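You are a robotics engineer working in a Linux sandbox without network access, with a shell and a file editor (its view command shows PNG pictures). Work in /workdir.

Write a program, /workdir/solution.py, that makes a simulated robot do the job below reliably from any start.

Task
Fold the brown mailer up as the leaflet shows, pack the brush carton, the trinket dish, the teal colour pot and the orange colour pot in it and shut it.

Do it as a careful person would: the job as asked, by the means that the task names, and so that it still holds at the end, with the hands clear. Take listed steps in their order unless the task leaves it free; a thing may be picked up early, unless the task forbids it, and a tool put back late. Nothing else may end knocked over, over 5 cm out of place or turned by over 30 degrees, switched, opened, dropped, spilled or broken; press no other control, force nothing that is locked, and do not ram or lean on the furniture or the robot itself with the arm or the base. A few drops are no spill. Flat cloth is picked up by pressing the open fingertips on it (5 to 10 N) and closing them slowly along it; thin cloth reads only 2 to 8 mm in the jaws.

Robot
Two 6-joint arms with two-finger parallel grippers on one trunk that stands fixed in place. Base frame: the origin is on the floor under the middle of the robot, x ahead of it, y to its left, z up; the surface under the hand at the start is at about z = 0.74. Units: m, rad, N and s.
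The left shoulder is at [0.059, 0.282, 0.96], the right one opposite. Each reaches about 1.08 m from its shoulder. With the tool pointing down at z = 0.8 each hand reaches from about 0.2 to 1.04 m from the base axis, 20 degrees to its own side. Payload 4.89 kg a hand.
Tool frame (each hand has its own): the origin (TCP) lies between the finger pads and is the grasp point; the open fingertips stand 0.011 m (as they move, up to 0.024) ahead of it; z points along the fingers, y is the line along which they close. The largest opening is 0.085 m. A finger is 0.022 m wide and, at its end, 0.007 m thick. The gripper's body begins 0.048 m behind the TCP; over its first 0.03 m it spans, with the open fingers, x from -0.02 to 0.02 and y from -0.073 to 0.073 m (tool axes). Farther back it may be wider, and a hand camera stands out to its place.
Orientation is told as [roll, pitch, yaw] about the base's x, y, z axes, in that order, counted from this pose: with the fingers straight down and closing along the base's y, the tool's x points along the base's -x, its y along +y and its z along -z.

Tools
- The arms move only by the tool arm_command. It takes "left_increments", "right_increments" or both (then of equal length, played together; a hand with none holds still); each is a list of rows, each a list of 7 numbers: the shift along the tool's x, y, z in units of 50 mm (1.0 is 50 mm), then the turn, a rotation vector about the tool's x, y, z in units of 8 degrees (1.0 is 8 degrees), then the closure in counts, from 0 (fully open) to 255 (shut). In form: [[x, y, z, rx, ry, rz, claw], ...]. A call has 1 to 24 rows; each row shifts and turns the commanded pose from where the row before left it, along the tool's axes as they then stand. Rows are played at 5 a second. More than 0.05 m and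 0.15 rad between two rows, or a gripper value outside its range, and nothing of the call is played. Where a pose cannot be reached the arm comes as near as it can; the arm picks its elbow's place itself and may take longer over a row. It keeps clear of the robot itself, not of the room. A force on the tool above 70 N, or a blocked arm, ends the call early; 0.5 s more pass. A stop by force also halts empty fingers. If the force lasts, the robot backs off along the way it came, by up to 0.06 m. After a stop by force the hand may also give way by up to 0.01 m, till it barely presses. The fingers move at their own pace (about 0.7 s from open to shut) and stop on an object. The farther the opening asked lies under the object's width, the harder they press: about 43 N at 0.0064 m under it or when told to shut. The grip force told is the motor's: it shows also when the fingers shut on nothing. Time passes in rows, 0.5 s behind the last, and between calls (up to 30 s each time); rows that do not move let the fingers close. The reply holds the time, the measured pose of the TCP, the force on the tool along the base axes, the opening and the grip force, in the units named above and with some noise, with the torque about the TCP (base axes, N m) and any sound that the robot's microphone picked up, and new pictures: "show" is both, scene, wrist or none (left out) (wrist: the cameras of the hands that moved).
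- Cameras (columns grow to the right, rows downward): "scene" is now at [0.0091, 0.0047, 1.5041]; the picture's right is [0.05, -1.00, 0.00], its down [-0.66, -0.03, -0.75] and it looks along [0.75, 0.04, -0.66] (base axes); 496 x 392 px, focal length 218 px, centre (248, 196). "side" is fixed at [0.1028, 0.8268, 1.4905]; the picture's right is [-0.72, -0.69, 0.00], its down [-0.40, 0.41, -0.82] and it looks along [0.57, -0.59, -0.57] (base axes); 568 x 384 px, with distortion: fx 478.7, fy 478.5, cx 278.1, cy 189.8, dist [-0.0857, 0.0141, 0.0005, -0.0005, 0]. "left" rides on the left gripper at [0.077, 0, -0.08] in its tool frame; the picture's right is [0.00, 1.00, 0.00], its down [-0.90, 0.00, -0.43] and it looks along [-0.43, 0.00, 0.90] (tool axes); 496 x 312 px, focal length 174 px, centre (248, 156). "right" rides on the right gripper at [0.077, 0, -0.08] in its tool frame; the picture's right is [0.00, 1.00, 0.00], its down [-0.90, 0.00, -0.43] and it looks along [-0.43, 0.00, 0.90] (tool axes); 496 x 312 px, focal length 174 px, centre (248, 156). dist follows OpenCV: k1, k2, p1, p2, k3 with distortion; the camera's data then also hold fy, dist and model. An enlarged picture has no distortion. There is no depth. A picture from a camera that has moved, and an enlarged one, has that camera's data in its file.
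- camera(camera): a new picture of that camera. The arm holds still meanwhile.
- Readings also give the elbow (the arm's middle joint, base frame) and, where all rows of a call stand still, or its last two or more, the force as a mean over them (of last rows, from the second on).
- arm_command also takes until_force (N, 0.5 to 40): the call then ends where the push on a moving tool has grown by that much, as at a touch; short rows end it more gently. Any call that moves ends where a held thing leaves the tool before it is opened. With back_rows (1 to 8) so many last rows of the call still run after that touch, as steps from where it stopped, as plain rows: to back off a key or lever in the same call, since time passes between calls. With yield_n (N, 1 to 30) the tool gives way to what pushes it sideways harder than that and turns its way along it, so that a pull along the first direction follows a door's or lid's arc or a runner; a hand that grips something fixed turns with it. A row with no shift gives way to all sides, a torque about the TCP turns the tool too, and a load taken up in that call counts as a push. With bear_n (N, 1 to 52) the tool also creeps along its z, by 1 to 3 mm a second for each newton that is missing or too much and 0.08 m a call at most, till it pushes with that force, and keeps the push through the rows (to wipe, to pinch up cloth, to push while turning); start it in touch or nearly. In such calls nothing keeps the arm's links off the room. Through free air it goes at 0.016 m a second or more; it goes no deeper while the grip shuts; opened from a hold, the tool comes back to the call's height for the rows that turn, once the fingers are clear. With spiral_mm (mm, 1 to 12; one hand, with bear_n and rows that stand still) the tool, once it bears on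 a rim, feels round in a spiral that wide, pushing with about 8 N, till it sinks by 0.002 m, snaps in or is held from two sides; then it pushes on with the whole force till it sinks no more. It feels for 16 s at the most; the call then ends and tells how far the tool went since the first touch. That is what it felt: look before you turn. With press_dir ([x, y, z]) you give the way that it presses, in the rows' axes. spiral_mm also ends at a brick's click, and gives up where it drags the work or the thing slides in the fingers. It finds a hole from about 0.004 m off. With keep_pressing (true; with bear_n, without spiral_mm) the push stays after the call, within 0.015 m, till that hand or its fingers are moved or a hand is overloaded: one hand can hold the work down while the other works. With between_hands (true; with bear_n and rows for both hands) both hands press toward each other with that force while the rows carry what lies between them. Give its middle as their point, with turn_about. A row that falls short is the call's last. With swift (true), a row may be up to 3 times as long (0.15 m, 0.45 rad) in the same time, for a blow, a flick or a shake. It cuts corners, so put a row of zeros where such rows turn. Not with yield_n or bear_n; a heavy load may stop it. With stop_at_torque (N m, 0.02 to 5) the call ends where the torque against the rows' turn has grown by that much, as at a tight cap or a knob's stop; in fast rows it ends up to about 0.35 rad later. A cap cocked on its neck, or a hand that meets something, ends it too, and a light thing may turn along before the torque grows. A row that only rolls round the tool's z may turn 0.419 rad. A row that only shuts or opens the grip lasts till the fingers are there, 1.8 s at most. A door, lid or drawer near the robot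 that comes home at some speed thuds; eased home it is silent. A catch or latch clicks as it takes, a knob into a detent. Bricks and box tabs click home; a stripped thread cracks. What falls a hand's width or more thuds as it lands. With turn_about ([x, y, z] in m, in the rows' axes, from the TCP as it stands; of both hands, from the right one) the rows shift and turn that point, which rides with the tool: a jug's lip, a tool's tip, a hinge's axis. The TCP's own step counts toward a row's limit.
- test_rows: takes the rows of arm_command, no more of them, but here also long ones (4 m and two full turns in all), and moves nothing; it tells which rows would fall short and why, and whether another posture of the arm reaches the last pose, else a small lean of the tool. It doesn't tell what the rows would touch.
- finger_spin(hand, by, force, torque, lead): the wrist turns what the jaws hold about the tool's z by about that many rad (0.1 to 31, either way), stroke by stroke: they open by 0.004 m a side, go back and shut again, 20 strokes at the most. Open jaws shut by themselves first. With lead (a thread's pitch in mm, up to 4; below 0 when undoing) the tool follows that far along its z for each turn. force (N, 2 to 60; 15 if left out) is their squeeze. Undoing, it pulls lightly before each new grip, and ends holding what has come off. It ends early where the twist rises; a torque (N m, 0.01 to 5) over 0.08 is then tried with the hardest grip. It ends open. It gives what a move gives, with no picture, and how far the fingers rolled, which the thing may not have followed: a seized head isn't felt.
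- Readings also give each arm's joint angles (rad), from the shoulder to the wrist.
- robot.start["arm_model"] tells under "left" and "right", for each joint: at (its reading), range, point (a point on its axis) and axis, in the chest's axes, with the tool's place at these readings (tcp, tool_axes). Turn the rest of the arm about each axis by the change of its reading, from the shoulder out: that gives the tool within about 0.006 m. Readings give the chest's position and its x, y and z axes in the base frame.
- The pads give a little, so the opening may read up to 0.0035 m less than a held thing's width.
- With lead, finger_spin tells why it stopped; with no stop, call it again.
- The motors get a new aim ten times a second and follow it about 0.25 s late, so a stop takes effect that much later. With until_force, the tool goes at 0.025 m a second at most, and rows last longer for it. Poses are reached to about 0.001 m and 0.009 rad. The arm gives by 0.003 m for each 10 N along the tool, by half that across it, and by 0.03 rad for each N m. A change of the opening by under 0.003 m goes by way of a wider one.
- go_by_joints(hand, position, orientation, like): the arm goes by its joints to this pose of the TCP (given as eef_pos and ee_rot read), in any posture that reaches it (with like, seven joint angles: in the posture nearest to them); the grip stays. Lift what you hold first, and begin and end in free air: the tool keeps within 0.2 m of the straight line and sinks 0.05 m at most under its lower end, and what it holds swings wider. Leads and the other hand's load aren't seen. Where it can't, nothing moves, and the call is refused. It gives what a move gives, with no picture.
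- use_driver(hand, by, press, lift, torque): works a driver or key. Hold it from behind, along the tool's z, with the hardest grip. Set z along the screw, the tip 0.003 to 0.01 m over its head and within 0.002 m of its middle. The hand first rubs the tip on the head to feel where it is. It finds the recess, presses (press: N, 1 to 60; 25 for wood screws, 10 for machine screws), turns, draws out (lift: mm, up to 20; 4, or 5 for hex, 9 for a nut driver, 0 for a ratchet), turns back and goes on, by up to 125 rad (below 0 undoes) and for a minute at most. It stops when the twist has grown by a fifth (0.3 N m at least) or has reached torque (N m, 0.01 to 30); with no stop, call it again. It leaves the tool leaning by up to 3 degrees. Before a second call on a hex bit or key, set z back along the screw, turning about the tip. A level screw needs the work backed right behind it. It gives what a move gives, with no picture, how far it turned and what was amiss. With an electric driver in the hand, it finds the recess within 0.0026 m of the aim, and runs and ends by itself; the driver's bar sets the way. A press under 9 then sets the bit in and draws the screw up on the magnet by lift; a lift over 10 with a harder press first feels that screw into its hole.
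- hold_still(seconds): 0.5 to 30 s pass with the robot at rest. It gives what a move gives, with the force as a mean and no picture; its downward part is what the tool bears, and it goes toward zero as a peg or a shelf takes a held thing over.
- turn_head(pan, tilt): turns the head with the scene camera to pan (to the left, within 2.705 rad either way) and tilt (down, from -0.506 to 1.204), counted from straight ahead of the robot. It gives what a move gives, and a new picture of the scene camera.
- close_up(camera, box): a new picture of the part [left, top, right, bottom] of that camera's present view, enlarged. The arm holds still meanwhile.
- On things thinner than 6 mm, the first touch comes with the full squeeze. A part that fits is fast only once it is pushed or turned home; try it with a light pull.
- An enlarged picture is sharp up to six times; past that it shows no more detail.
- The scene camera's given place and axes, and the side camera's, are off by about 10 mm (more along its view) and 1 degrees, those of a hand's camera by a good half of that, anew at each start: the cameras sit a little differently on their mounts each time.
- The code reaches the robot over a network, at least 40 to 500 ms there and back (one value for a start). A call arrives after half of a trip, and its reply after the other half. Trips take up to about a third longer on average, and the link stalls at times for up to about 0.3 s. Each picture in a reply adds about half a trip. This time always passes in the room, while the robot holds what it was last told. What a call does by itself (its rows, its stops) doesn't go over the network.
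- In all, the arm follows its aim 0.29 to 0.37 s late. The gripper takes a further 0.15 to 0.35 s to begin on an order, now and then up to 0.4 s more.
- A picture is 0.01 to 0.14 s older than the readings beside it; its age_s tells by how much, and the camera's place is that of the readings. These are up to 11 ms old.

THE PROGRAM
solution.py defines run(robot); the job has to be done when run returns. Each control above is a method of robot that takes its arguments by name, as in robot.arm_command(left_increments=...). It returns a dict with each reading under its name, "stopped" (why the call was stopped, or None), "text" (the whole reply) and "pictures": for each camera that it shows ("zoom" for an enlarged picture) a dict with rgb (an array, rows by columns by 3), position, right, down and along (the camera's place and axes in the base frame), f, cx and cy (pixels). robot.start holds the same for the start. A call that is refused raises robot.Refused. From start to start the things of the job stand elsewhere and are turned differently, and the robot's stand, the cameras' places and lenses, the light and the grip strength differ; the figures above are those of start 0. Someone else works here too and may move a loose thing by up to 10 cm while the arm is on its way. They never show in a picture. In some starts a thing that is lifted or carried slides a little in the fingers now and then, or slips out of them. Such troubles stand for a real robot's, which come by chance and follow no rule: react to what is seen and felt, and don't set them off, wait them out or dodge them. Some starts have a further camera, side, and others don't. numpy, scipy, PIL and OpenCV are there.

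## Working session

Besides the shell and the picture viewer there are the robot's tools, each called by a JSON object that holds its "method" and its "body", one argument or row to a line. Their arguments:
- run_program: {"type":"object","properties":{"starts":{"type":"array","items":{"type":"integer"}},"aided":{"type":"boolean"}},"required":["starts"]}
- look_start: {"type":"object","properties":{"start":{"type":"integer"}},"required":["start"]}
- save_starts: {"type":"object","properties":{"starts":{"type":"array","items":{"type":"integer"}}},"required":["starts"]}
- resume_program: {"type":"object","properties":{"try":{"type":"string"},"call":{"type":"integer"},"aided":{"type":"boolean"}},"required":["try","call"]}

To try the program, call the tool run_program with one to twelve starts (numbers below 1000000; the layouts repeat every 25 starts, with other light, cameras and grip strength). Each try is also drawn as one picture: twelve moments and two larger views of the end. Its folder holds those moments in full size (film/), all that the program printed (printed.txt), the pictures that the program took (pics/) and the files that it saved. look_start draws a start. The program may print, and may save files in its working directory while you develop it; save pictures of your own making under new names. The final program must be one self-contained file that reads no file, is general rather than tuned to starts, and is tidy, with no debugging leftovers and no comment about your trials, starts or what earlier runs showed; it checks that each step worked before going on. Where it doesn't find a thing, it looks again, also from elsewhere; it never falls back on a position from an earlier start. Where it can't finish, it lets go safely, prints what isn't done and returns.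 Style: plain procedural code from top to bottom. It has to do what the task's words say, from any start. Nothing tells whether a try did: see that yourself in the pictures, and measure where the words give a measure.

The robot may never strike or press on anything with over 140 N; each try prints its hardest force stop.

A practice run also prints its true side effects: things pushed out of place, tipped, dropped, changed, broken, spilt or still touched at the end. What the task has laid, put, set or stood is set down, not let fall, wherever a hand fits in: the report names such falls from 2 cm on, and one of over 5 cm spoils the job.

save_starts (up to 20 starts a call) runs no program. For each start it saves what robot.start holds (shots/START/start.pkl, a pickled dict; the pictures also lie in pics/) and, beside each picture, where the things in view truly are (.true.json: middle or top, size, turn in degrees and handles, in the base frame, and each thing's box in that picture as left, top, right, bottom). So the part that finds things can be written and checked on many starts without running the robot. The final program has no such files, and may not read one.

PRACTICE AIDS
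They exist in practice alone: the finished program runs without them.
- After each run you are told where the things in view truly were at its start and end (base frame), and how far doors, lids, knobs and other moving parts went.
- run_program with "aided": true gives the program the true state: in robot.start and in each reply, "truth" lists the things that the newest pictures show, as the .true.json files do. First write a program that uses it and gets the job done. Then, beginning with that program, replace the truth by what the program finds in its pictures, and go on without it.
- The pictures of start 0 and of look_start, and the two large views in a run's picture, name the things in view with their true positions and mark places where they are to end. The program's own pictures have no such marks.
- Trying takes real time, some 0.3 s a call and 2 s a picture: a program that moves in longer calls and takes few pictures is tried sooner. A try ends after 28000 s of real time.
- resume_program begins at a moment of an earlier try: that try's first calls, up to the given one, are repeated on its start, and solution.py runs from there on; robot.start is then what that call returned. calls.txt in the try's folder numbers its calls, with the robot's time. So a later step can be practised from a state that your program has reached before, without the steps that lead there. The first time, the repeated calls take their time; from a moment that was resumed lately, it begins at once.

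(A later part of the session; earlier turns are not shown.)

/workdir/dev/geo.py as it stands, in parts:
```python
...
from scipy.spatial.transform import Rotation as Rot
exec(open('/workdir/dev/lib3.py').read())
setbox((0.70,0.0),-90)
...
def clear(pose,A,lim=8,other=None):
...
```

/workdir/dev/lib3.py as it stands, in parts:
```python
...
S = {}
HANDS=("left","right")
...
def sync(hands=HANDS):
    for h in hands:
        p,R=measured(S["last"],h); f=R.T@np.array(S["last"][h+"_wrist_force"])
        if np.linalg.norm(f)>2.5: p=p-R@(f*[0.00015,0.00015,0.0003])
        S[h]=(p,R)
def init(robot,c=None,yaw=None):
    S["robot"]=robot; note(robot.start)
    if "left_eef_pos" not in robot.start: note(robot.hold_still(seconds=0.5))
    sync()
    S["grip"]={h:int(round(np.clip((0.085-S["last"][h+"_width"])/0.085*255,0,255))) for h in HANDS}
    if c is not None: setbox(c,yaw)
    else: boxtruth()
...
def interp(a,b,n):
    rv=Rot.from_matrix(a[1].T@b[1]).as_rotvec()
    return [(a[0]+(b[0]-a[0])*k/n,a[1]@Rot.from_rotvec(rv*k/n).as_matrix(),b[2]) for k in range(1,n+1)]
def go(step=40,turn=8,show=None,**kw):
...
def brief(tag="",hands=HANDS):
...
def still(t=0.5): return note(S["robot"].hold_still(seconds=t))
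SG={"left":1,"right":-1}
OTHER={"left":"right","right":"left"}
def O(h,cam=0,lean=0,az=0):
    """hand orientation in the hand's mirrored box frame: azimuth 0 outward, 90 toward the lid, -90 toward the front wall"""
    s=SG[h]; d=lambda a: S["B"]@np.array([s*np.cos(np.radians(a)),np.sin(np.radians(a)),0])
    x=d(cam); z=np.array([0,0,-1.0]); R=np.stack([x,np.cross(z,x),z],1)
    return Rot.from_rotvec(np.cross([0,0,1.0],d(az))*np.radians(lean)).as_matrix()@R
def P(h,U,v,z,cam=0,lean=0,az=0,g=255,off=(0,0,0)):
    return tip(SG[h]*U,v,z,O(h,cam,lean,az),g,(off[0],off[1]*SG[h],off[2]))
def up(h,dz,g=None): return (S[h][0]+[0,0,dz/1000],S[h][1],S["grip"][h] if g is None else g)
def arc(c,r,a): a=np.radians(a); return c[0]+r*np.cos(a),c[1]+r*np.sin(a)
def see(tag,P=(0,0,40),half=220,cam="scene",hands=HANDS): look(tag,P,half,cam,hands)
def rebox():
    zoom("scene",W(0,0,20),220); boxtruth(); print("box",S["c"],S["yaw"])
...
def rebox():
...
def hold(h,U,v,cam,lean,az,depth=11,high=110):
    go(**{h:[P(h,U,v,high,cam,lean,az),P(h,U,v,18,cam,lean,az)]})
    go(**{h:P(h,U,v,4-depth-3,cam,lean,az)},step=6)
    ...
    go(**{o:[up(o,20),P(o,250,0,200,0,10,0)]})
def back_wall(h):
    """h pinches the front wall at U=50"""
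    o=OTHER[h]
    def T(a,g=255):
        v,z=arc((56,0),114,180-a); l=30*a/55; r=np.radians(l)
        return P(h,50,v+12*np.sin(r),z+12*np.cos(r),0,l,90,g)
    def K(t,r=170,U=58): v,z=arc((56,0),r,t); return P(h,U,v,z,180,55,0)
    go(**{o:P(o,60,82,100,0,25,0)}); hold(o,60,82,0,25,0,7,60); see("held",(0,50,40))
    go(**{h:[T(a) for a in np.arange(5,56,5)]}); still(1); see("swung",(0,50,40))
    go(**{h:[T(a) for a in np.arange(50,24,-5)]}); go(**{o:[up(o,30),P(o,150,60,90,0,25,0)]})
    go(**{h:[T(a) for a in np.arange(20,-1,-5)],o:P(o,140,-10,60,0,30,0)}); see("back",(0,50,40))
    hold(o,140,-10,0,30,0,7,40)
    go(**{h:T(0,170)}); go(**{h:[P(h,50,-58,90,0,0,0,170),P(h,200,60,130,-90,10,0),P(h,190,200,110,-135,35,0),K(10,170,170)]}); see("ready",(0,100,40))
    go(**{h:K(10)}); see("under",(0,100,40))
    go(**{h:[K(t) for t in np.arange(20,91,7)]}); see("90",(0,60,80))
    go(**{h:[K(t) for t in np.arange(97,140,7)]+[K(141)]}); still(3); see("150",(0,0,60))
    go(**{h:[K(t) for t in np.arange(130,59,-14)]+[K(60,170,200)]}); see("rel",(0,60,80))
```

View /workdir/runs/017_start0/film.png

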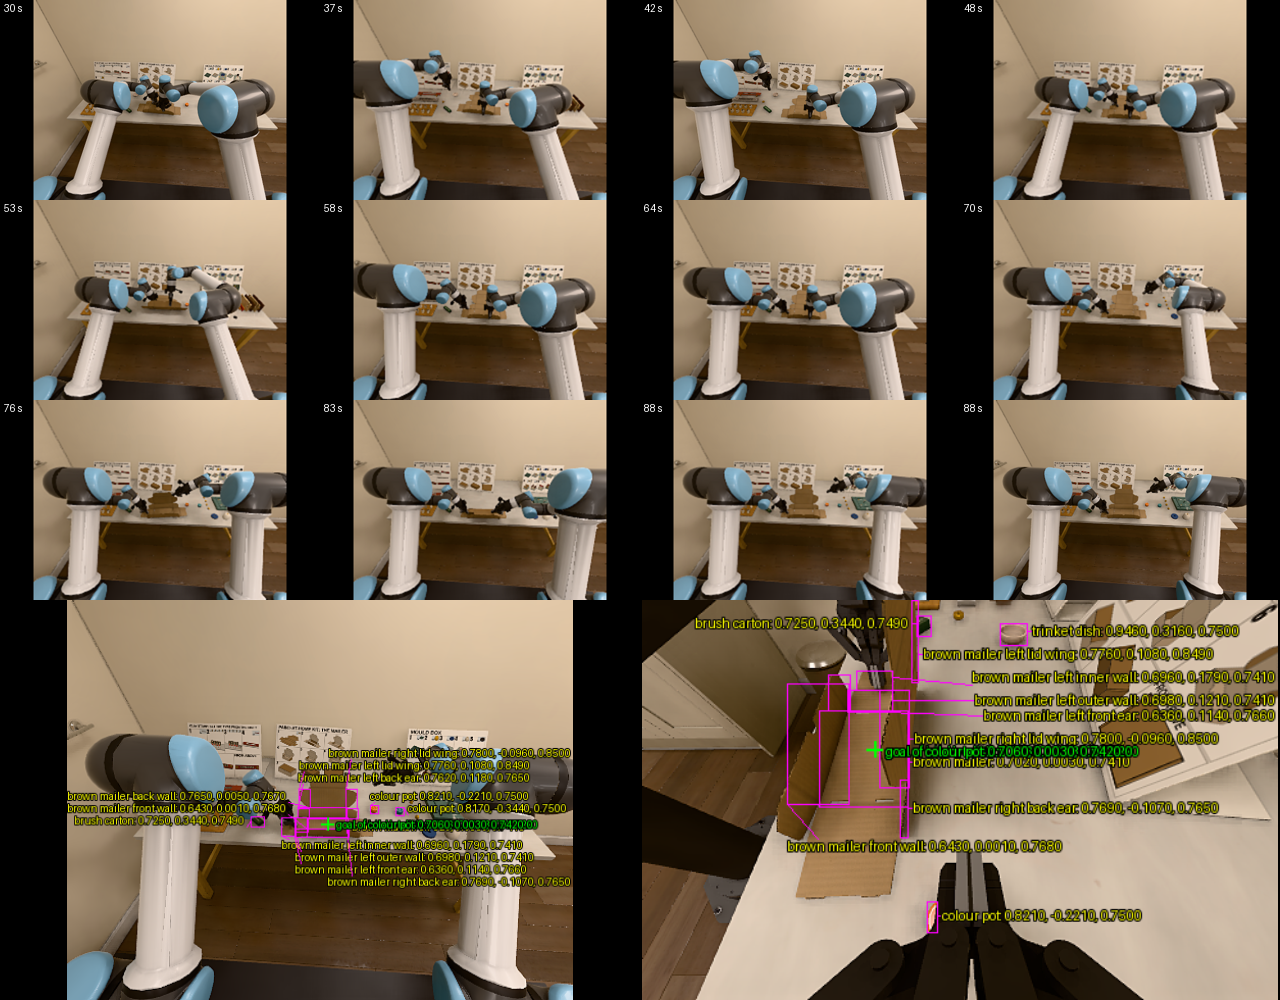

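```bash
cd /workdir; python3 - <<'EOF'
s=open('dev/lib3.py').read()
i=s.index('def back_wall')
s=s[:i]+'''def lidpush(h,t):
    k=[20,90,105,120,135,147]
    r,l,U=(np.interp(t,k,a) for a in ([172,170,165,135,95,70],[65,60,50,35,20,10],[65,65,62,55,45,40]))
    v,z=arc((56,0),r,t); n=np.array([np.sin(np.radians(t)),-np.cos(np.radians(t))]); d=1+11*abs(n[0])+7*abs(n[1])*np.sin(np.radians(l))
    return P(h,U,v+n[0]*d,z+n[1]*d,-90,l,0)
def back_wall(h):
    """h pinches the front wall at U=50"""
    o=OTHER[h]
    def T(a,g=255):
        v,z=arc((56,0),114,180-a); l=30*a/63; r=np.radians(l)
        return P(h,50,v+12*np.sin(r),z+12*np.cos(r),0,l,90,g)
    go(**{o:P(o,60,82,100,0,25,0)}); hold(o,60,82,0,25,0,7,60)
    go(**{h:[T(a) for a in np.arange(7,64,7)]}); still(1); see("swung",(0,50,40))
    go(**{h:[T(a) for a in np.arange(56,27,-7)]}); go(**{o:[up(o,30),P(o,150,60,90,0,25,0)]})
    go(**{h:[T(a) for a in (21,14,7,0)],o:P(o,130,-12,60,0,35,0)})
    hold(o,130,-12,0,35,0,7,40)
    go(**{h:T(0,170)}); go(**{h:[P(h,50,-58,90,0,0,0,170),P(h,200,60,130,-90,10,0),P(h,160,225,90,-90,50,0),P(h,110,225,42,-90,65,0)]}); see("ready",(0,100,40))
    go(**{h:P(h,65,222,42,-90,65,0)},step=20); see("under",(0,100,40))
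    go(**{h:[lidpush(h,t) for t in np.arange(20,91,7)]}); see("90",(0,60,80))
    go(**{h:[lidpush(h,t) for t in np.arange(97,147,7)]+[lidpush(h,148)]}); still(3); see("150",(0,0,60))
    go(**{h:[lidpush(h,t) for t in np.arange(140,69,-14)]+[P(h,200,150,170,-90,40,0)]}); see("rel",(0,60,80))
'''
open('dev/lib3.py','w').write(s)
EOF
cat dev/lib3.py - > solution.py <<'EOF'
def run(robot):
    init(robot,(0.70,0.0),-90)
    back_wall("right"); rebox()
EOF
cut -c1-60 runs/017_start0/calls.txt | sed -n 18,24p
```

```text
18 37.2 s arm_command
19 39.0 s arm_command
20 40.2 s hold_still
21 42.0 s arm_command
22 42.2 s camera
23 42.4 s close_up
24 44.7 s arm_command
```

{"method": "resume_program", "body": {
  "try": "017_start0",
  "call": 21,
  "aided": true
}}

```text
start 0: the program ran to its end; ended at 84 s after 25 calls; force stops 0; side effects: kit box left side is still touched; picture: runs/018_start0/film.png
truly, at the start (base frame, m): brown mailer middle [0.752, 0.048, 0.741], turned -94.0 degrees; brush carton middle [0.725, 0.344, 0.749], turned -128.0 degrees; brown mailer inside top [0.756, 0.048, 0.742], turned -94.0 degrees; trinket dish middle [0.946, 0.316, 0.75], turned -110.0 degrees; colour pot middle [0.817, -0.344, 0.75], turned -179.0 degrees; colour pot middle [0.821, -0.221, 0.75], turned -159.0 degrees; brown mailer left inner wall middle [0.764, 0.224, 0.741], turned to 0.0 degrees (shut 90.0, open 0.0); brown mailer left wall top middle [0.762, 0.195, 0.741], turned to 0.0 degrees (shut 90.0, open 0.0); brown mailer left front ear middle [0.679, 0.167, 0.741], turned to -0.0 degrees (shut 90.0, open 0.0); brown mailer left outer wall middle [0.76, 0.166, 0.741], turned to -0.0 degrees (shut 90.0, open 0.0); brass thumb nut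 middle [0.83, 0.415, 0.746], turned -90.0 degrees; brown mailer left back ear middle [0.841, 0.155, 0.741], turned to 0.0 degrees (shut 90.0, open 0.0); letter d block middle [0.68, 0.505, 0.76], turned 94.0 degrees; letter a block middle [0.74, 0.505, 0.76], turned -85.0 degrees; brown mailer right inner wall middle [0.739, -0.128, 0.741], turned to 0.0 degrees (shut 90.0, open 0.0); brown mailer right wall top middle [0.741, -0.099, 0.741], turned to 0.0 degrees (shut 90.0, open 0.0)
truly, at the end (base frame, m): brown mailer middle [0.699, 0.0, 0.741], turned -90.0 degrees; brush carton middle [0.725, 0.344, 0.749], turned -128.0 degrees; brown mailer inside top [0.703, 0.0, 0.742], turned -90.0 degrees; trinket dish middle [0.946, 0.316, 0.75], turned -110.0 degrees; colour pot middle [0.817, -0.344, 0.75], turned -179.0 degrees; colour pot middle [0.821, -0.221, 0.75], turned -159.0 degrees; brown mailer left wall top middle [0.699, 0.147, 0.741], turned to 2.3 degrees (shut 90.0, open 0.0); brown mailer left outer wall middle [0.699, 0.118, 0.741], turned to -0.2 degrees (shut 90.0, open 0.0); brown mailer left inner wall middle [0.699, 0.176, 0.742], turned to 0.0 degrees (shut 90.0, open 0.0); brown mailer left front ear middle [0.637, 0.113, 0.766], turned to -8.3 degrees (shut 90.0, open 0.0); brown mailer left back ear middle [0.76, 0.113, 0.766], turned to -1.0 degrees (shut 90.0, open 0.0); brown mailer left lid wing middle [0.774, 0.102, 0.85], turned to 0.6 degrees (shut 90.0, open 0.0); brown mailer front wall middle [0.64, 0.0, 0.768], turned to 83.9 degrees (shut 90.0, open 0.0); brown mailer right lid wing middle [0.774, -0.103, 0.85], turned to -0.0 degrees (shut 90.0, open 0.0); brown mailer back wall middle [0.76, 0.0, 0.768], turned to 79.5 degrees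 (shut 90.0, open 0.0); brown mailer lid middle [0.774, 0.0, 0.848], turned to 1.3 degrees (shut 90.0, open 0.0)
truly, parts that move: brown mailer left inner wall turns from 90 (shut) to 0 (open) degrees: 0 at the start, 0 to 0 on the way, 0 at the end; brown mailer left wall top turns from 90 (shut) to 0 (open) degrees: 0 at the start, 0 to 2.3 on the way, 2.3 at the end; brown mailer left front ear turns from 90 (shut) to 0 (open) degrees: -0 at the start, -8.3 to -0 on the way, -8.3 at the end; brown mailer left outer wall turns from 90 (shut) to 0 (open) degrees: -0 at the start, -0.2 to 1.7 on the way, -0.2 at the end; brown mailer left back ear turns from 90 (shut) to 0 (open) degrees: 0 at the start, -9.4 to 1.3 on the way, -1 at the end; brown mailer right inner wall turns from 90 (shut) to 0 (open) degrees: 0 at the start, 0 to 0 on the way, -0 at the end; brown mailer right wall top turns from 90 (shut) to 0 (open) degrees: 0 at the start, 0 to 0 on the way, -0 at the end; brown mailer front wall turns from 90 (shut) to 0 (open) degrees: 84 at the start, 55.2 to 90.3 on the way, 83.9 at the end
swung t51.8 L[-61.5  83.2   6. ] f[-0.5 -3.8 22.9] R[ 49.8  10.7 112.5] f[ 1.7 -1.1 -0.1] B=64 F=55 Lbe=1 Low=1 Lwg=1 Rfe=-8 box[ 0. 29. 52.] 0 tilt65
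ready t68.0 L[-130.7  -11.9    7.4] f[ 0.8 -8.  31.4] R[109.1 225.6  43.3] f[-0.3  0.5 -0.5] F=84 Lbe=1 Lfe=-8 Lwt=2
under t69.7 L[-130.7  -11.9    7.4] f[ 1.6 -7.2 31.3] R[ 63.5 222.4  42.5] f[-0.1  0.  -0.3] F=84 Lbe=1 Lfe=-8 Lwt=2
90 t73.2 L[-130.7  -11.8    7.4] f[ 1.  -7.2 31.4] R[ 64.7  68.1 170.2] f[-0.5  0.9  0.1] F=84 Lfe=-8 Lid=8 Low=2 Lwg=1 Lwt=2 box[-0. -1.  4.] 0 tilt2
150 t79.8 L[-130.8  -11.5    7.5] f[ 1.6 -6.3 30.5] R[39.3  1.6 44.3] f[0.8 0.3 2.3] B=145 F=84 Lbe=-9 Lfe=-8 Lid=6 Lwg=1 Lwt=2
rel t83.8 L[-130.8  -11.4    7.5] f[-0.1 -6.2 30.7] R[199.8 149.1 170.5] f[ 0.1  0.5 -0.2] B=80 F=84 Lbe=-1 Lfe=-8 Lid=1 Lwg=1 Lwt=2
box [699.    0.1] -90.0
```

```bash
cd /workdir; cat >> dev/lib3.py <<'EOF'
def earpush(h,s,t,extra=0,r=33,z=10):
    """s=-1 front ear, +1 back ear"""
    a=np.radians(t); e=np.array([np.cos(a),-s*np.sin(a)]); n=np.array([np.sin(a),s*np.cos(a)])
    az=s*np.interp(t,[0,90,165],[30,0,-25] if s<0 else [12,0,-30]); l=np.interp(t,[0,60,165],[40,40,40] if s<0 else [52,45,40])
    R=S["B"].T@O(h,-90,l,az); m=np.array([n[0]*SG[h],n[1],0]); d=1+11*abs(m@R[:,0])+7*abs(m@R[:,1])+extra
    U,v=np.array([88.3,s*57])+r*e+d*n
    return P(h,U,v,z,-90,l,az)
EOF
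cat > /tmp/a.py <<'EOF'
exec(open('/workdir/dev/geo.py').read())
h="right"
for s,k in ((-1,"Rfe"),(1,"Rbe")):
  for t in (-15,0,20,45,70,90,120,145,165):
    A=dict(F=86,B=84,Rfe=92); A[k]=t
    print(k,t,clear(earpush(h,s,t),A))
EOF
python3 /tmp/a.py
```

```text
Rfe -15 Rfe/pad:0 Rfe/link:2 table/link:19
Rfe 0 Rfe/pad:0 Rfe/link:5 Row/pad:8 table/link:19
Rfe 20 Rfe/pad:-0 Rfe/link:8 Row/pad:4 table/link:19
Rfe 45 Rfe/pad:0 Row/pad:2 table/link:20
Rfe 70 Rfe/pad:0 Row/pad:3 table/link:20
Rfe 90 Rfe/pad:-0 Row/pad:4 table/link:21
Rfe 120 base/pad:2 Rfe/pad:-0 Row/pad:5 table/link:20
Rfe 145 base/pad:2 Rfe/pad:0 table/link:19
Rfe 165 base/pad:1 F/pad:7 Rfe/pad:0 table/link:19
Rbe -15 Rbe/pad:-1 Rbe/link:-1 table/link:9 table/palm:23
Rbe 0 Rbe/pad:0 Rbe/link:2 Row/pad:5 table/link:9 table/palm:23
Rbe 20 Rbe/pad:-1 Rbe/link:5 Row/pad:3 table/link:12
Rbe 45 Rbe/pad:-0 Row/pad:2 table/link:15
Rbe 70 Rbe/pad:-0 Row/pad:3 table/link:17
Rbe 90 base/pad:8 Rbe/pad:-0 Row/pad:3 table/link:18
Rbe 120 base/pad:2 Rbe/pad:0 Row/pad:5 table/link:18
Rbe 145 base/pad:1 Rfe/link:4 Rbe/pad:0 table/link:18
Rbe 165 base/pad:1 B/pad:7 Rbe/pad:1 table/link:19
```

```bash
cd /workdir; sed -i 's/\[30,0,-25\] if s<0 else \[12,0,-30\]/[30,0,-25] if s<0 else [28,0,-25]/; s/\[52,45,40\]/[48,42,40]/; s/r=33,z=10/r=33,z=12/' dev/lib3.py; python3 /tmp/a.py | grep ^Rbe
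cat >> dev/lib3.py <<'EOF'
def ear(h,s,top=165):
    a=earpush(h,s,-10,12); hi=(a[0]-a[1][:,2]*0.06,a[1],255); hi2=(hi[0]+[0,0,0.07],a[1],255)
    go(**{h:[hi2,hi,a]})
    go(**{h:[earpush(h,s,t) for t in np.linspace(-10,top,19)]}); still(1); see(f"ear{s}",(SG[h]*90,0,30),120)
    b=earpush(h,s,75,5)
    go(**{h:[earpush(h,s,t) for t in np.linspace(top,85,6)]+[b,(b[0]-b[1][:,2]*0.06,b[1],255)]}); see("rel",(SG[h]*90,0,30),120)
EOF
cat dev/lib3.py - > solution.py <<'EOF'
def run(robot):
    init(robot,(0.699,0.0),-90); h="right"
    go(right=[P(h,230,150,110,-90,45,20)])
    ear(h,1); go(right=up(h,60)); ear(h,-1); robot.camera(camera="side"); robot.camera(camera="right")
EOF
tail -4 runs/018_start0/calls.txt
```

```text
Rbe -15 Rbe/pad:-0 Rbe/link:1 table/link:14
Rbe 0 Rbe/pad:-0 Rbe/link:5 table/link:14
Rbe 20 Rbe/pad:-1 Rbe/link:7 Rwg/link:6 Row/pad:5 table/link:16
Rbe 45 Rbe/pad:-0 Rwg/link:2 Row/pad:3 table/link:19
Rbe 70 Rbe/pad:-0 Row/pad:5 table/link:21
Rbe 90 Rbe/pad:-0 Row/pad:5 table/link:22
Rbe 120 base/pad:4 Rbe/pad:0 Row/pad:6 table/link:21
Rbe 145 base/pad:3 Rfe/link:6 Rbe/pad:1 table/link:21
Rbe 165 base/pad:3 B/pad:8 Rbe/pad:1 table/link:21
43 80.0 s close_up
44 83.8 s arm_command
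45 84.0 s close_up
46 84.2 s close_up
```

{"method": "resume_program", "body": {
  "try": "018_start0",
  "call": 44,
  "aided": true
}}

```text
start 0: the program ran to its end; ended at 110 s after 17 calls; force stops 0; side effects: kit box left side is still touched; picture: runs/019_start0/film.png
truly, at the start (base frame, m): brown mailer middle [0.752, 0.048, 0.741], turned -94.0 degrees; brush carton middle [0.725, 0.344, 0.749], turned -128.0 degrees; brown mailer inside top [0.756, 0.048, 0.742], turned -94.0 degrees; trinket dish middle [0.946, 0.316, 0.75], turned -110.0 degrees; colour pot middle [0.817, -0.344, 0.75], turned -179.0 degrees; colour pot middle [0.821, -0.221, 0.75], turned -159.0 degrees; brown mailer left inner wall middle [0.764, 0.224, 0.741], turned to 0.0 degrees (shut 90.0, open 0.0); brown mailer left wall top middle [0.762, 0.195, 0.741], turned to 0.0 degrees (shut 90.0, open 0.0); brown mailer left front ear middle [0.679, 0.167, 0.741], turned to -0.0 degrees (shut 90.0, open 0.0); brown mailer left outer wall middle [0.76, 0.166, 0.741], turned to -0.0 degrees (shut 90.0, open 0.0); brass thumb nut middle [0.83, 0.415, 0.746], turned -90.0 degrees; brown mailer left back ear middle [0.841, 0.155, 0.741], turned to 0.0 degrees (shut 90.0, open 0.0); letter d block middle [0.68, 0.505, 0.76], turned 94.0 degrees; letter a block middle [0.74, 0.505, 0.76], turned -85.0 degrees; brown mailer right inner wall middle [0.739, -0.128, 0.741], turned to 0.0 degrees (shut 90.0, open 0.0); brown mailer right wall top middle [0.741, -0.099, 0.741], turned to 0.0 degrees (shut 90.0, open 0.0)
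truly, at the end (base frame, m): brown mailer middle [0.7, 0.0, 0.741], turned -90.0 degrees; brush carton middle [0.725, 0.344, 0.749], turned -128.0 degrees; brown mailer inside top [0.704, 0.0, 0.742], turned -90.0 degrees; trinket dish middle [0.946, 0.316, 0.75], turned -110.0 degrees; colour pot middle [0.821, -0.221, 0.75], turned -159.0 degrees; brown mailer left wall top middle [0.7, 0.147, 0.741], turned to 2.3 degrees (shut 90.0, open 0.0); brown mailer left outer wall middle [0.7, 0.118, 0.741], turned to -0.2 degrees (shut 90.0, open 0.0); brown mailer left inner wall middle [0.7, 0.176, 0.742], turned to 0.0 degrees (shut 90.0, open 0.0); brown mailer left front ear middle [0.634, 0.113, 0.765], turned to -8.2 degrees (shut 90.0, open 0.0); brown mailer left back ear middle [0.765, 0.113, 0.765], turned to -1.0 degrees (shut 90.0, open 0.0); brown mailer right inner wall middle [0.699, -0.176, 0.741], turned to 0.1 degrees (shut 90.0, open 0.0); brown mailer right wall top middle [0.699, -0.147, 0.741], turned to 0.1 degrees (shut 90.0, open 0.0); brown mailer right front ear middle [0.661, -0.089, 0.772], turned to 88.9 degrees (shut 90.0, open 0.0); brown mailer right outer wall middle [0.699, -0.118, 0.741], turned to 0.0 degrees (shut 90.0, open 0.0); brown mailer right back ear middle [0.741, -0.089, 0.773], turned to 88.6 degrees (shut 90.0, open 0.0); brown mailer left lid wing middle [0.792, 0.102, 0.846], turned to 0.6 degrees (shut 90.0, open 0.0)
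truly, parts that move: brown mailer left inner wall turns from 90 (shut) to 0 (open) degrees: 0 at the start, 0 to 0 on the way, 0 at the end; brown mailer left wall top turns from 90 (shut) to 0 (open) degrees: 0 at the start, 0 to 2.3 on the way, 2.3 at the end; brown mailer left front ear turns from 90 (shut) to 0 (open) degrees: -0 at the start, -8.3 to -0 on the way, -8.2 at the end; brown mailer left outer wall turns from 90 (shut) to 0 (open) degrees: -0 at the start, -0.2 to 1.7 on the way, -0.2 at the end; brown mailer left back ear turns from 90 (shut) to 0 (open) degrees: 0 at the start, -9.4 to 1.3 on the way, -1 at the end; brown mailer right inner wall turns from 90 (shut) to 0 (open) degrees: 0 at the start, 0 to 0.1 on the way, 0.1 at the end; brown mailer right wall top turns from 90 (shut) to 0 (open) degrees: 0 at the start, 0 to 0.1 on the way, 0.1 at the end; brown mailer front wall turns from 90 (shut) to 0 (open) degrees: 84 at the start, 55.2 to 90.3 on the way, 76.1 at the end
ear1 t93.5 L[-130.8  -10.     7.3] f[ 1.2 -5.3 30.6] R[59.1 37.7 11.9] f[-0.1 -0.7  0.3] B=70 Lbe=-1 Lfe=-8 Lwt=2 Rbe=159 Rwg=5
rel t96.6 L[-130.8   -9.9    7.3] f[-0.2 -5.7 30.2] R[149.   32.7  56. ] f[ 0.6 -0.1 -0.9] Lbe=-1 Lfe=-8 Lwt=2 Rbe=89 Rwg=5
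ear-1 t106.7 L[-131.    -9.8    7.4] f[ 1.6 -5.3 30.4] R[ 59.6 -36.8  11.9] f[0.2 0.3 0.1] F=76 Lbe=-1 Lfe=-8 Lwt=2 Rbe=89 Rfe=160
rel t109.5 L[-131.    -9.8    7.4] f[-0.2 -3.2 30.1] R[148.7 -30.2  58.7] f[ 0.4 -0.3 -0.1] Lbe=-1 Lfe=-8 Lwt=2 Rbe=89 Rfe=89
```

```bash
cd /workdir; cat >> dev/lib3.py <<'EOF'
def gcount(w): return int(round(np.interp(w,[0,85],[228,0])))
def base_hold(h,depth=11): hold(h,30,-8,0,20,0,depth,120)
def side_lift(h):
    def E(U,z,lean=0): return P(h,U,0,z,0,lean,0,off=(-11,0,0))
    go(**{h:[E(218,100),E(214,20),E(213,6)]})
    go(**{h:[E(212,-0.3),E(197,-0.3)]},step=3); brief("pushed")
    go(**{h:[E(*arc((147.5,-0.3),49.5,t)) for t in np.arange(2.5,51,2.5)]}); see("lift",(SG[h]*130,0,20),120)
    go(**{h:[E(190,46),E(222,45)]}); see("let",(SG[h]*130,0,20),120)
def side_roll(h):
    c=(SG[h]*110,0,40)
    def F(U,z,lean,w,inner=False):
        return P(h,U,0,z,-90,lean,0,255 if w==0 else gcount(w),off=(0,-(w/2+(0 if inner else 7))*YS[h],0))
    YS={h:np.sign(O(h,-90)[:,1]@S["B"][:,0])}
    go(**{h:[F(215,45,20,0),F(212,9,30,0),F(193,9,30,0)]})
    go(**{h:[F(*arc((90.8,1),np.interp(t,[10,40],[101,95]),t),30,np.interp(t,[40,80],[0,36])) for t in np.arange(10,91,8)]}); see("up",c,120)
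    go(**{h:[F(*arc((90,58),38,t),25,36) for t in np.arange(100,161,10)]}); see("160",c,120)
    go(**{h:[F(60,57,20,36,True)]}); see("flat",c,120)
    go(**{h:[F(59,45,15,35,True),F(61,33,10,33,True)]},step=6); see("down",c,120)
    go(**{h:[F(67,22,5,26,True),F(75,15,0,18,True)]},step=4); see("down2",c,120)
    go(**{h:[P(h,88.5,0,12,-90,0,0,gcount(12))]},step=2); see("near",c,120)
    go(**{h:[P(h,88.5,0,12,-90,0,0,255)]}); print("width",S["last"][h+"_width"]); see("pinch",c,120)
    go(**{h:[P(h,88.5,0,12,-90,0,0,gcount(25))]}); go(**{h:up(h,90)}); see("off",c,120)
EOF
cat dev/lib3.py - > solution.py <<'EOF'
def run(robot):
    init(robot,(0.700,0.0),-90); h="left"
    go(left=[up(h,40),P(h,230,100,120,-90,40,10)],right=up("right",80)); base_hold("right")
    ear(h,1); go(left=up(h,60)); ear(h,-1); go(left=up(h,60)); see("ears")
    side_lift(h); side_roll(h); robot.camera(camera="side")
EOF
tail -4 runs/019_start0/calls.txt
```

```text
58 109.5 s arm_command
59 109.7 s close_up
60 110.0 s camera
61 110.2 s camera
```

{"method": "resume_program", "body": {
  "try": "019_start0",
  "call": 58,
  "aided": true
}}

```text
start 0: the program ran to its end; ended at 192 s after 46 calls; force stops 1, the hardest at 70 N; side effects: kit box is still touched; picture: runs/020_start0/film.png
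truly, at the start (base frame, m): brown mailer middle [0.752, 0.048, 0.741], turned -94.0 degrees; brush carton middle [0.725, 0.344, 0.749], turned -128.0 degrees; brown mailer inside top [0.756, 0.048, 0.742], turned -94.0 degrees; trinket dish middle [0.946, 0.316, 0.75], turned -110.0 degrees; colour pot middle [0.817, -0.344, 0.75], turned -179.0 degrees; colour pot middle [0.821, -0.221, 0.75], turned -159.0 degrees; brown mailer left inner wall middle [0.764, 0.224, 0.741], turned to 0.0 degrees (shut 90.0, open 0.0); brown mailer left wall top middle [0.762, 0.195, 0.741], turned to 0.0 degrees (shut 90.0, open 0.0); brown mailer left front ear middle [0.679, 0.167, 0.741], turned to -0.0 degrees (shut 90.0, open 0.0); brown mailer left outer wall middle [0.76, 0.166, 0.741], turned to -0.0 degrees (shut 90.0, open 0.0); brass thumb nut middle [0.83, 0.415, 0.746], turned -90.0 degrees; brown mailer left back ear middle [0.841, 0.155, 0.741], turned to 0.0 degrees (shut 90.0, open 0.0); letter d block middle [0.68, 0.505, 0.76], turned 94.0 degrees; letter a block middle [0.74, 0.505, 0.76], turned -85.0 degrees; brown mailer right inner wall middle [0.739, -0.128, 0.741], turned to 0.0 degrees (shut 90.0, open 0.0); brown mailer right wall top middle [0.741, -0.099, 0.741], turned to 0.0 degrees (shut 90.0, open 0.0)
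truly, at the end (base frame, m): brown mailer middle [0.703, -0.005, 0.741], turned -90.0 degrees; brush carton middle [0.725, 0.344, 0.749], turned -128.0 degrees; brown mailer inside top [0.707, -0.005, 0.742], turned -90.0 degrees; trinket dish middle [0.946, 0.316, 0.75], turned -110.0 degrees; brown mailer front wall middle [0.64, -0.005, 0.767], turned to 75.4 degrees (shut 90.0, open 0.0); brown mailer right front ear middle [0.664, -0.094, 0.772], turned to 88.4 degrees (shut 90.0, open 0.0); brown mailer left inner wall middle [0.703, 0.111, 0.811], turned to 59.0 degrees (shut 90.0, open 0.0); brown mailer right back ear middle [0.743, -0.094, 0.773], turned to 88.1 degrees (shut 90.0, open 0.0); brown mailer back wall middle [0.767, -0.005, 0.767], turned to 71.7 degrees (shut 90.0, open 0.0); brown mailer right outer wall middle [0.703, -0.123, 0.741], turned to 0.6 degrees (shut 90.0, open 0.0); brown mailer left wall top middle [0.703, 0.121, 0.785], turned to 4.7 degrees (shut 90.0, open 0.0); brown mailer left lid wing middle [0.794, 0.097, 0.846], turned to 0.5 degrees (shut 90.0, open 0.0); brown mailer left front ear middle [0.664, 0.083, 0.772], turned to 90.3 degrees (shut 90.0, open 0.0); brown mailer left back ear middle [0.744, 0.085, 0.773], turned to 86.9 degrees (shut 90.0, open 0.0); brown mailer left outer wall middle [0.703, 0.103, 0.762], turned to 51.3 degrees (shut 90.0, open 0.0); brown mailer lid middle [0.793, -0.005, 0.844], turned to 0.1 degrees (shut 90.0, open 0.0)
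truly, parts that move: brown mailer left inner wall turns from 90 (shut) to 0 (open) degrees: 0 at the start, 0 to 107.1 on the way, 59 at the end; brown mailer left wall top turns from 90 (shut) to 0 (open) degrees: 0 at the start, -0.8 to 17 on the way, 4.7 at the end; brown mailer left front ear turns from 90 (shut) to 0 (open) degrees: -0 at the start, -8.3 to 162.8 on the way, 90.3 at the end; brown mailer left outer wall turns from 90 (shut) to 0 (open) degrees: -0 at the start, -0.2 to 96.3 on the way, 51.3 at the end; brown mailer left back ear turns from 90 (shut) to 0 (open) degrees: 0 at the start, -1 to 155.3 on the way, 86.9 at the end; brown mailer right inner wall turns from 90 (shut) to 0 (open) degrees: 0 at the start, 0 to 0.1 on the way, 0.1 at the end; brown mailer right wall top turns from 90 (shut) to 0 (open) degrees: 0 at the start, 0 to 0.1 on the way, 0.1 at the end; brown mailer left lid wing turns from 90 (shut) to 0 (open) degrees: 0.6 at the start, 0.5 to 0.6 on the way, 0.5 at the end
r-1 t142.1 L[-62.1 -37.9   6.6] f[-0.6  1.9  3.7] R[29.4 -7.5  4.9] f[ 1.8 -7.  32.7] B=70 F=77 Lbe=87 Lfe=163 Lwt=1 Rbe=89 Rfe=89 box[-1.  1.  1.] 0 tilt0
rel t144.9 L[-150.2  -33.    52. ] f[-0.1 -0.8  0.1] R[29.3 -7.4  4.9] f[ 1.8 -6.4 32.2] B=70 F=77 Lbe=87 Lfe=90 Lwt=1 Rbe=89 Rfe=89 box[-1.  1.  1.] 0 tilt0
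ears t146.3 L[-149.6  -32.5  111.7] f[-0.3 -0.5 -0.1] R[29.3 -7.4  5. ] f[ 1.7 -6.2 32.6] B=70 F=77 Lbe=87 Lfe=90 Lid=1 Lwt=1 Rbe=89 Rfe=89 box[-1.  1.  1.] 0 tilt0
pushed t153.2 L[-213.7   -0.3    0.1] f[-9.7 -0.2 13.5] R[29.3 -7.2  5.1] f[ 1.  -4.9 32. ] B=70 F=77 Lbe=87 Lfe=90 Lwt=1 Rbe=89 Rfe=89 box[-1.  1.  1.] 0 tilt0
lift t158.0 L[-197.    -0.4   37.1] f[-13.3  -1.   11.9] R[29.5 -7.1  5. ] f[ 0.8 -4.4 31.2] B=70 F=77 Lbe=87 Lfe=90 Liw=46 Lwt=2 Rbe=89 Rfe=89
let t159.4 L[-235.2   -1.8   39.1] f[0.5 0.1 0.2] R[29.5 -7.   5. ] f[ 2.7 -5.6 32.7] B=70 F=77 Lfe=90 Lid=1 Liw=19 Rbe=88 Rfe=89
up t166.5 L[-114.3   -1.2   77. ] f[0.  0.8 1. ] R[29.4 -6.9  4.9] f[ 1.2 -3.7 32.3] B=70 F=77 Lbe=87 Lfe=90 Liw=38 Low=72 Lwt=10 Rbe=88 Rfe=89
160 t168.9 L[-78.4  -0.2  54.2] f[-0.8 -1.   1.6] R[29.4 -6.9  4.9] f[ 0.8 -3.5 33. ] B=70 F=77 Lbe=107 Lfe=116 Liw=61 Low=96 Lwt=17 Rbe=88 Rfe=89
flat t170.2 L[-78.6  -1.4  46.2] f[ 0.1 -1.   3.6] R[29.4 -6.8  4.9] f[ 1.3 -4.5 31.9] B=70 F=77 Lbe=108 Lfe=116 Liw=83 Low=96 Lwt=15 Rbe=88 Rfe=89
down t172.6 L[-71.7  -0.5  42.9] f[15.1 -8.9 40. ] R[29.2 -6.8  4.9] f[-0.6 -0.7 29.7] B=69 F=74 Lbe=89 Lfe=98 Liw=107 Low=90 Lwt=-1 Rbe=88 Rfe=89 box[-1.  1.  1.] 0 tilt0
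  stopped stopped in row 5 (right hand): the force on the tool passed its limit at 70 N (the readings are from after the stop); the commanded pose is now the measured one
down2 t176.0 L[-73.4   1.6  32.7] f[-2.1 -1.   4.7] R[28.1 -5.3  5.7] f[ 1.  -0.4  3.5] B=70 F=75 Lbe=90 Lfe=90 Liw=103 Low=90 Lwt=5 Rbe=88 Rfe=88 box[9. 3. 1.] 0 tilt0
near t179.5 L[-80.8   1.7  25.1] f[14.5 -0.3 26.2] R[27.4 -5.7  5.7] f[-1.2  0.2  2.5] B=70 F=75 Lbe=88 Lfe=90 Liw=100 Low=86 Lwt=5 Rbe=88 Rfe=88 box[6. 3. 1.] 0 tilt0
width 0.0351
pinch t185.5 L[-82.4   1.8  20.3] f[12.   1.1 17.6] R[27.  -5.5  6. ] f[-2.3  0.3  4.7] B=72 F=75 Lbe=89 Lfe=90 Liw=104 Low=88 Lwt=6 Rbe=88 Rfe=88 box[3. 3. 1.] 0 tilt0
  stopped stopped in row 1 (left hand): the held thing left the tool; the commanded pose is now the measured one
off t191.2 L[-84.    1.1 110.7] f[-0.2 -0.4 -0.2] R[27.4 -5.7  5.8] f[-0.3 -0.1 -0.1] B=72 F=75 Lbe=87 Lfe=90 Liw=59 Low=51 Lwt=5 Rbe=88 Rfe=88 Row=1 box[5. 3. 1.] 0 tilt0
```

```bash
cd /workdir
python3 - <<'EOF'
s=open('dev/lib3.py').read()
s=s.replace('''    k=[20,90,105,120,135,147]
    r,l,U=(np.interp(t,k,a) for a in ([172,170,165,135,95,70],[65,60,50,35,20,10],[65,65,62,55,45,40]))''','''    k=[20,90,105,120,135,145,160]
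    r,l,U=(np.interp(t,k,a) for a in ([172,170,160,120,72,46,42],[65,60,50,35,20,10,5],[65,65,62,55,45,35,30]))''')
s=s.replace('''np.arange(97,147,7)]+[lidpush(h,148)]}); still(3)''','''np.arange(96,160,4.5)]}); still(8)''').replace('np.arange(140,69,-14)','np.arange(150,69,-10)')
s+='''
def free(hands=HANDS): still(0.5); sync(hands)
def refront(h,top=159):
    def A(t,r=42): return P(h,40,*arc((-56,-0.3),r,180-t),-90,0,0,off=(-11,0,0))
    go(**{h:[P(h,40,-110,130,-90),P(h,40,-100,45,-90),A(70)]})
    go(**{h:[A(t) for t in np.linspace(77,top,12)]}); still(8); see("front",(0,0,30),150)
    go(**{h:[A(t) for t in np.arange(150,70,-15)]+[P(h,40,-100,90,-90)]}); see("rel",(0,0,30),150)
'''
open('dev/lib3.py','w').write(s)
EOF
cat dev/lib3.py - > solution.py <<'EOF'
def run(robot):
    init(robot,(0.70,0.0),-90)
    back_wall("right"); refront("right"); go(right=[up("right",60),P("right",230,100,130,-90,40,20)])
EOF
cat > /tmp/a.py <<'EOF'
exec(open('/workdir/dev/geo.py').read())
h="right"
for t in range(96,160,9): print(t,clear(lidpush(h,t),dict(F=84,B=t),other=P("left",130,-12,2,0,35,0)), '|',clear(P("left",130,-12,2,0,35,0),dict(F=84,B=t,be=-40*(t>145))))
for t in (-35,-20,0,20,45,70): print(t,clear(earpush(h,1,t),dict(F=88,B=90,Rbe=t)))
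EOF
python3 /tmp/a.py
```

```text
96 Lid/pad:-0 Tk/pad:0 Tk/link:1 | Low/pad:-1 Liw/pad:5 table/pad:-4 table/link:13 table/cam:25
105 Lid/pad:-0 Lid/link:7 Tk/pad:2 Tk/link:4 | Low/pad:-1 Liw/pad:5 table/pad:-4 table/link:13 table/cam:25
114 Lid/pad:-0 Lid/link:5 Tk/link:8 Rwg/pad:8 Rwg/link:3 | Low/pad:-1 Liw/pad:5 table/pad:-4 table/link:13 table/cam:25
123 Lid/pad:-1 | Low/pad:-1 Liw/pad:5 table/pad:-4 table/link:13 table/cam:25
132 Lid/pad:-1 Tk/cam:6 | Low/pad:-1 Liw/pad:5 table/pad:-4 table/link:13 table/cam:25
141 B/pad:5 Lid/pad:-1 | Low/pad:-1 Liw/pad:5 table/pad:-4 table/link:13 table/cam:25
150 B/pad:-1 Lid/pad:0 | Low/pad:-1 Liw/pad:5 table/pad:-4 table/link:13 table/cam:25
159 B/pad:-1 Lid/pad:1 | Low/pad:-1 Liw/pad:5 table/pad:-4 table/link:13 table/cam:25
-35 Rbe/pad:-1 Rbe/link:-1 table/link:14
-20 Rbe/pad:1 Rbe/link:2 table/link:14
0 Rbe/pad:1 Rbe/link:8 table/link:14
20 Rbe/pad:1 Row/pad:5 table/link:16
45 Rbe/pad:1 Rwg/link:1 Row/pad:3 table/link:19
70 Rbe/pad:0 Rwg/link:4 Rwg/palm:1 Row/pad:5 table/link:21
```

{"method": "resume_program", "body": {
  "try": "017_start0",
  "call": 21,
  "aided": true
}}

```text
start 0: the program ran to its end; ended at 112 s after 31 calls; force stops 0; side effects: kit box left side is still touched; picture: runs/021_start0/film.png
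truly, at the start (base frame, m): brown mailer middle [0.752, 0.048, 0.741], turned -94.0 degrees; brush carton middle [0.725, 0.344, 0.749], turned -128.0 degrees; brown mailer inside top [0.756, 0.048, 0.742], turned -94.0 degrees; trinket dish middle [0.946, 0.316, 0.75], turned -110.0 degrees; colour pot middle [0.817, -0.344, 0.75], turned -179.0 degrees; colour pot middle [0.821, -0.221, 0.75], turned -159.0 degrees; brown mailer left inner wall middle [0.764, 0.224, 0.741], turned to 0.0 degrees (shut 90.0, open 0.0); brown mailer left wall top middle [0.762, 0.195, 0.741], turned to 0.0 degrees (shut 90.0, open 0.0); brown mailer left front ear middle [0.679, 0.167, 0.741], turned to -0.0 degrees (shut 90.0, open 0.0); brown mailer left outer wall middle [0.76, 0.166, 0.741], turned to -0.0 degrees (shut 90.0, open 0.0); brass thumb nut middle [0.83, 0.415, 0.746], turned -90.0 degrees; brown mailer left back ear middle [0.841, 0.155, 0.741], turned to 0.0 degrees (shut 90.0, open 0.0); letter d block middle [0.68, 0.505, 0.76], turned 94.0 degrees; letter a block middle [0.74, 0.505, 0.76], turned -85.0 degrees; brown mailer right inner wall middle [0.739, -0.128, 0.741], turned to 0.0 degrees (shut 90.0, open 0.0); brown mailer right wall top middle [0.741, -0.099, 0.741], turned to 0.0 degrees (shut 90.0, open 0.0)
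truly, at the end (base frame, m): brown mailer middle [0.701, 0.001, 0.741], turned -89.0 degrees; brush carton middle [0.725, 0.344, 0.749], turned -128.0 degrees; brown mailer inside top [0.705, 0.001, 0.742], turned -89.0 degrees; trinket dish middle [0.946, 0.316, 0.75], turned -110.0 degrees; colour pot middle [0.817, -0.344, 0.75], turned -179.0 degrees; colour pot middle [0.821, -0.221, 0.75], turned -159.0 degrees; brown mailer left wall top middle [0.7, 0.148, 0.741], turned to 2.1 degrees (shut 90.0, open 0.0); brown mailer left outer wall middle [0.7, 0.119, 0.741], turned to -0.2 degrees (shut 90.0, open 0.0); brown mailer left inner wall middle [0.699, 0.177, 0.742], turned to -0.0 degrees (shut 90.0, open 0.0); brown mailer left front ear middle [0.635, 0.111, 0.767], turned to -25.3 degrees (shut 90.0, open 0.0); brown mailer left back ear middle [0.762, 0.113, 0.767], turned to -17.9 degrees (shut 90.0, open 0.0); brown mailer left lid wing middle [0.751, 0.104, 0.852], turned to 0.9 degrees (shut 90.0, open 0.0); brown mailer front wall middle [0.647, 0.0, 0.768], turned to 94.2 degrees (shut 90.0, open 0.0); brown mailer right lid wing middle [0.753, -0.101, 0.852], turned to 0.1 degrees (shut 90.0, open 0.0); brown mailer back wall middle [0.756, 0.002, 0.768], turned to 92.3 degrees (shut 90.0, open 0.0); brown mailer lid middle [0.752, 0.002, 0.85], turned to 0.7 degrees (shut 90.0, open 0.0)
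truly, parts that move: brown mailer left inner wall turns from 90 (shut) to 0 (open) degrees: 0 at the start, 0 to 0 on the way, -0 at the end; brown mailer left wall top turns from 90 (shut) to 0 (open) degrees: 0 at the start, 0 to 2.1 on the way, 2.1 at the end; brown mailer left front ear turns from 90 (shut) to 0 (open) degrees: -0 at the start, -51.1 to -0 on the way, -25.3 at the end; brown mailer left outer wall turns from 90 (shut) to 0 (open) degrees: -0 at the start, -0.2 to 1.7 on the way, -0.2 at the end; brown mailer left back ear turns from 90 (shut) to 0 (open) degrees: 0 at the start, -38.7 to 1.4 on the way, -17.9 at the end; brown mailer right inner wall turns from 90 (shut) to 0 (open) degrees: 0 at the start, 0 to 0 on the way, -0 at the end; brown mailer right wall top turns from 90 (shut) to 0 (open) degrees: 0 at the start, 0 to 0 on the way, -0 at the end; brown mailer front wall turns from 90 (shut) to 0 (open) degrees: 84 at the start, 55.2 to 158.5 on the way, 94.2 at the end
swung t51.8 L[-61.5  83.2   6. ] f[-0.5 -3.8 22.9] R[ 49.8  10.7 112.5] f[ 1.7 -1.1 -0.1] B=64 F=55 Lbe=1 Low=1 Lwg=1 Rfe=-8 box[ 0. 29. 52.] 0 tilt65
ready t68.0 L[-131.   -11.9    7.4] f[ 0.8 -7.9 31. ] R[108.9 225.4  43.2] f[ 0.3 -0.2 -0.4] F=84 Lbe=1 Lfe=-8 Lwt=2 box[-0. -2.  1.] 0 tilt0
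under t69.7 L[-131.   -11.8    7.5] f[ 1.2 -7.4 30.3] R[ 63.1 222.   42.2] f[-0.4  0.7 -0.2] F=84 Lbe=1 Lfe=-8 Lwt=2 box[-0. -2.  1.] 0 tilt0
90 t73.2 L[-131.   -11.7    7.4] f[ 0.7 -7.1 30.4] R[ 64.1  68.  170.1] f[ 0.   0.6 -0.1] F=84 Lfe=-8 Lid=8 Low=2 Lwg=1 Lwt=2 box[-1. -2.  4.] 0 tilt2
150 t85.9 L[-130.9  -11.3    7.7] f[ 0.6 -6.2 30.3] R[29.9 19.2 23.2] f[2.4 0.2 8. ] B=155 F=83 Lbe=-39 Lfe=-8 Lwg=1 Lwt=2 Rbe=-39 box[-1. -2.  1.] 0 tilt0
rel t90.3 L[-130.9  -11.2    7.7] f[-0.7 -6.  30.8] R[199.  149.3 169.8] f[ 0.4 -0.1  0.1] B=93 F=83 Lbe=-18 Lfe=-8 Lid=1 Lwg=1 Lwt=2 box[-1. -2.  1.] 0 tilt0
front t105.7 L[-131.2  -10.4    7.3] f[ 0.6 -3.1 29.6] R[ 39.1 -26.1  17.2] f[-0.1 -1.7  8.1] B=92 F=158 Lbe=-18 Lfe=-51 Lid=1 Lwt=2 Rfe=-51 box[-1.  1.  1.] 1 tilt0
rel t108.3 L[-131.2  -10.3    7.3] f[ 0.1 -3.6 29.3] R[  39.4 -100.3   90.1] f[-0.  -0.4 -1.3] B=92 F=94 Lbe=-18 Lfe=-25 Lid=1 Lwg=1 Lwt=2 Rfe=-25 box[-1.  1.  1.] 1 tilt0
```

```bash
cd /workdir; python3 - <<'EOF'
s=open('dev/lib3.py').read()
s=s.replace('''az=s*np.interp(t,[0,90,165],[30,0,-25] if s<0 else [28,0,-25]); l=np.interp(t,[0,60,165],[40,40,40] if s<0 else [48,42,40])''',
'''az=s*np.interp(t,[-35,0,45,90,165],[55,30,10,-5,-25] if s<0 else [48,25,3,-10,-25]); l=np.interp(t,[60,110],[40,40] if s<0 else [48,40])''')
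s=s.replace('a=earpush(h,s,-10,12)','a=earpush(h,s,-30,10)').replace('np.linspace(-10,top,19)','np.linspace(-30,top,21)').replace('def ear(h,s,top=165)','def ear(h,s,top=168)')
open('dev/lib3.py','w').write(s)
EOF
cat > /tmp/a.py <<'EOF'
exec(open('/workdir/dev/geo.py').read())
h="right"
for t in (-30,-15,0,20,45,70,90,120,145,168): print(t,clear(earpush(h,1,t),dict(F=92,B=92,Rbe=t,Rfe=-25)),'|',clear(earpush(h,-1,t),dict(F=92,B=90,Rbe=90,Rfe=t)))
print(clear(P("left",30,-8,2,0,20,0),dict(F=90,B=90,fe=90,be=90)))
EOF
python3 /tmp/a.py
cat dev/lib3.py - > solution.py <<'EOF'
def run(robot):
    init(robot,(0.701,0.001),-89.3); h="right"
    ear(h,1); go(right=up(h,60)); ear(h,-1); h="left"
    go(left=[up(h,40),P(h,230,100,120,-90,40,10)],right=up("right",80)); free(); base_hold("right")
    ear(h,1); go(left=up(h,60)); ear(h,-1); go(left=up(h,60)); see("ears")
    side_lift(h); side_roll(h); robot.camera(camera="side")
EOF
tail -3 runs/021_start0/calls.txt
```

```text
-30 Rbe/pad:1 Rbe/link:4 table/link:16 | Rfe/pad:1 Rfe/link:5 table/link:20
-15 Rbe/pad:1 Rbe/link:7 table/link:15 | Rfe/pad:1 Rfe/link:7 table/link:20
0 Rbe/pad:1 Rbe/link:8 table/link:14 | Rfe/pad:1 table/link:21
20 Rbe/pad:2 Row/pad:5 table/link:15 | Rfe/pad:2 Row/pad:6 table/link:21
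45 Rbe/pad:1 Row/pad:4 table/link:16 | Rfe/pad:1 Row/pad:4 table/link:22
70 Rbe/pad:1 Row/pad:4 table/link:17 | Rfe/pad:1 Row/pad:5 table/link:23
90 Rbe/pad:0 Row/pad:4 table/link:19 | Rfe/pad:-0 Row/pad:5 table/link:22
120 base/pad:4 Rbe/pad:-1 Row/pad:6 table/link:21 | base/pad:4 Rfe/pad:-1 Row/pad:6 table/link:22
145 base/pad:3 Rbe/pad:-1 table/link:21 | base/pad:3 Rfe/pad:-1 Rbe/link:5 table/link:21
168 base/pad:3 B/pad:5 B/link:6 Lid/link:8 Rfe/cam:2 Rbe/pad:-1 Rbe/link:5 Rwg/body:7 table/link:21 | base/pad:3 F/pad:5 F/link:6 Rfe/pad:-1 Rfe/link:5 table/link:21
base/pad:-1 F/link:2 Lid/link:0 Lwg/link:8 table/pad:-2 table/link:18
50 108.3 s arm_command
51 108.5 s close_up
52 111.4 s arm_command
```

```bash
cd /workdir; cat > /tmp/a.py <<'EOF'
exec(open('/workdir/dev/geo.py').read())
A=dict(F=90,B=90,fe=90,be=90)
for a in [(28,-3,2,-45,15,0),(25,0,2,-45,15,-20),(25,0,2,-35,15,-20),(28,0,2,-30,18,-20)]:
    print(a,clear(P("left",*a),A,14,P("right",80,0,15,-90,0,0,150)),'|',clear(P("left",*a),A,-5,earpush("right",1,168)))
EOF
python3 /tmp/a.py
```

```text
(28, -3, 2, -45, 15, 0) base/pad:-1 Lid/link:5 Tk/wrist:12 Lbe/link:5 Lwg/link:5 table/pad:-1 table/link:20 hands:28 | table/pad:-1 table/link:20
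(25, 0, 2, -45, 15, -20) base/pad:-1 F/link:12 Lid/link:9 Lbe/link:10 Lwg/link:10 table/pad:-1 table/link:19 hands:25 | table/pad:-1 table/link:19
(25, 0, 2, -35, 15, -20) base/pad:-1 F/link:8 Lid/link:4 Lbe/link:12 Lwg/link:9 table/pad:-1 table/link:19 hands:29 | table/pad:-1 table/link:19
(28, 0, 2, -30, 18, -20) base/pad:-1 F/link:5 F/palm:13 Lid/link:4 Lbe/link:9 Lwg/link:7 table/pad:-2 table/link:19 | table/pad:-2 table/link:19
```

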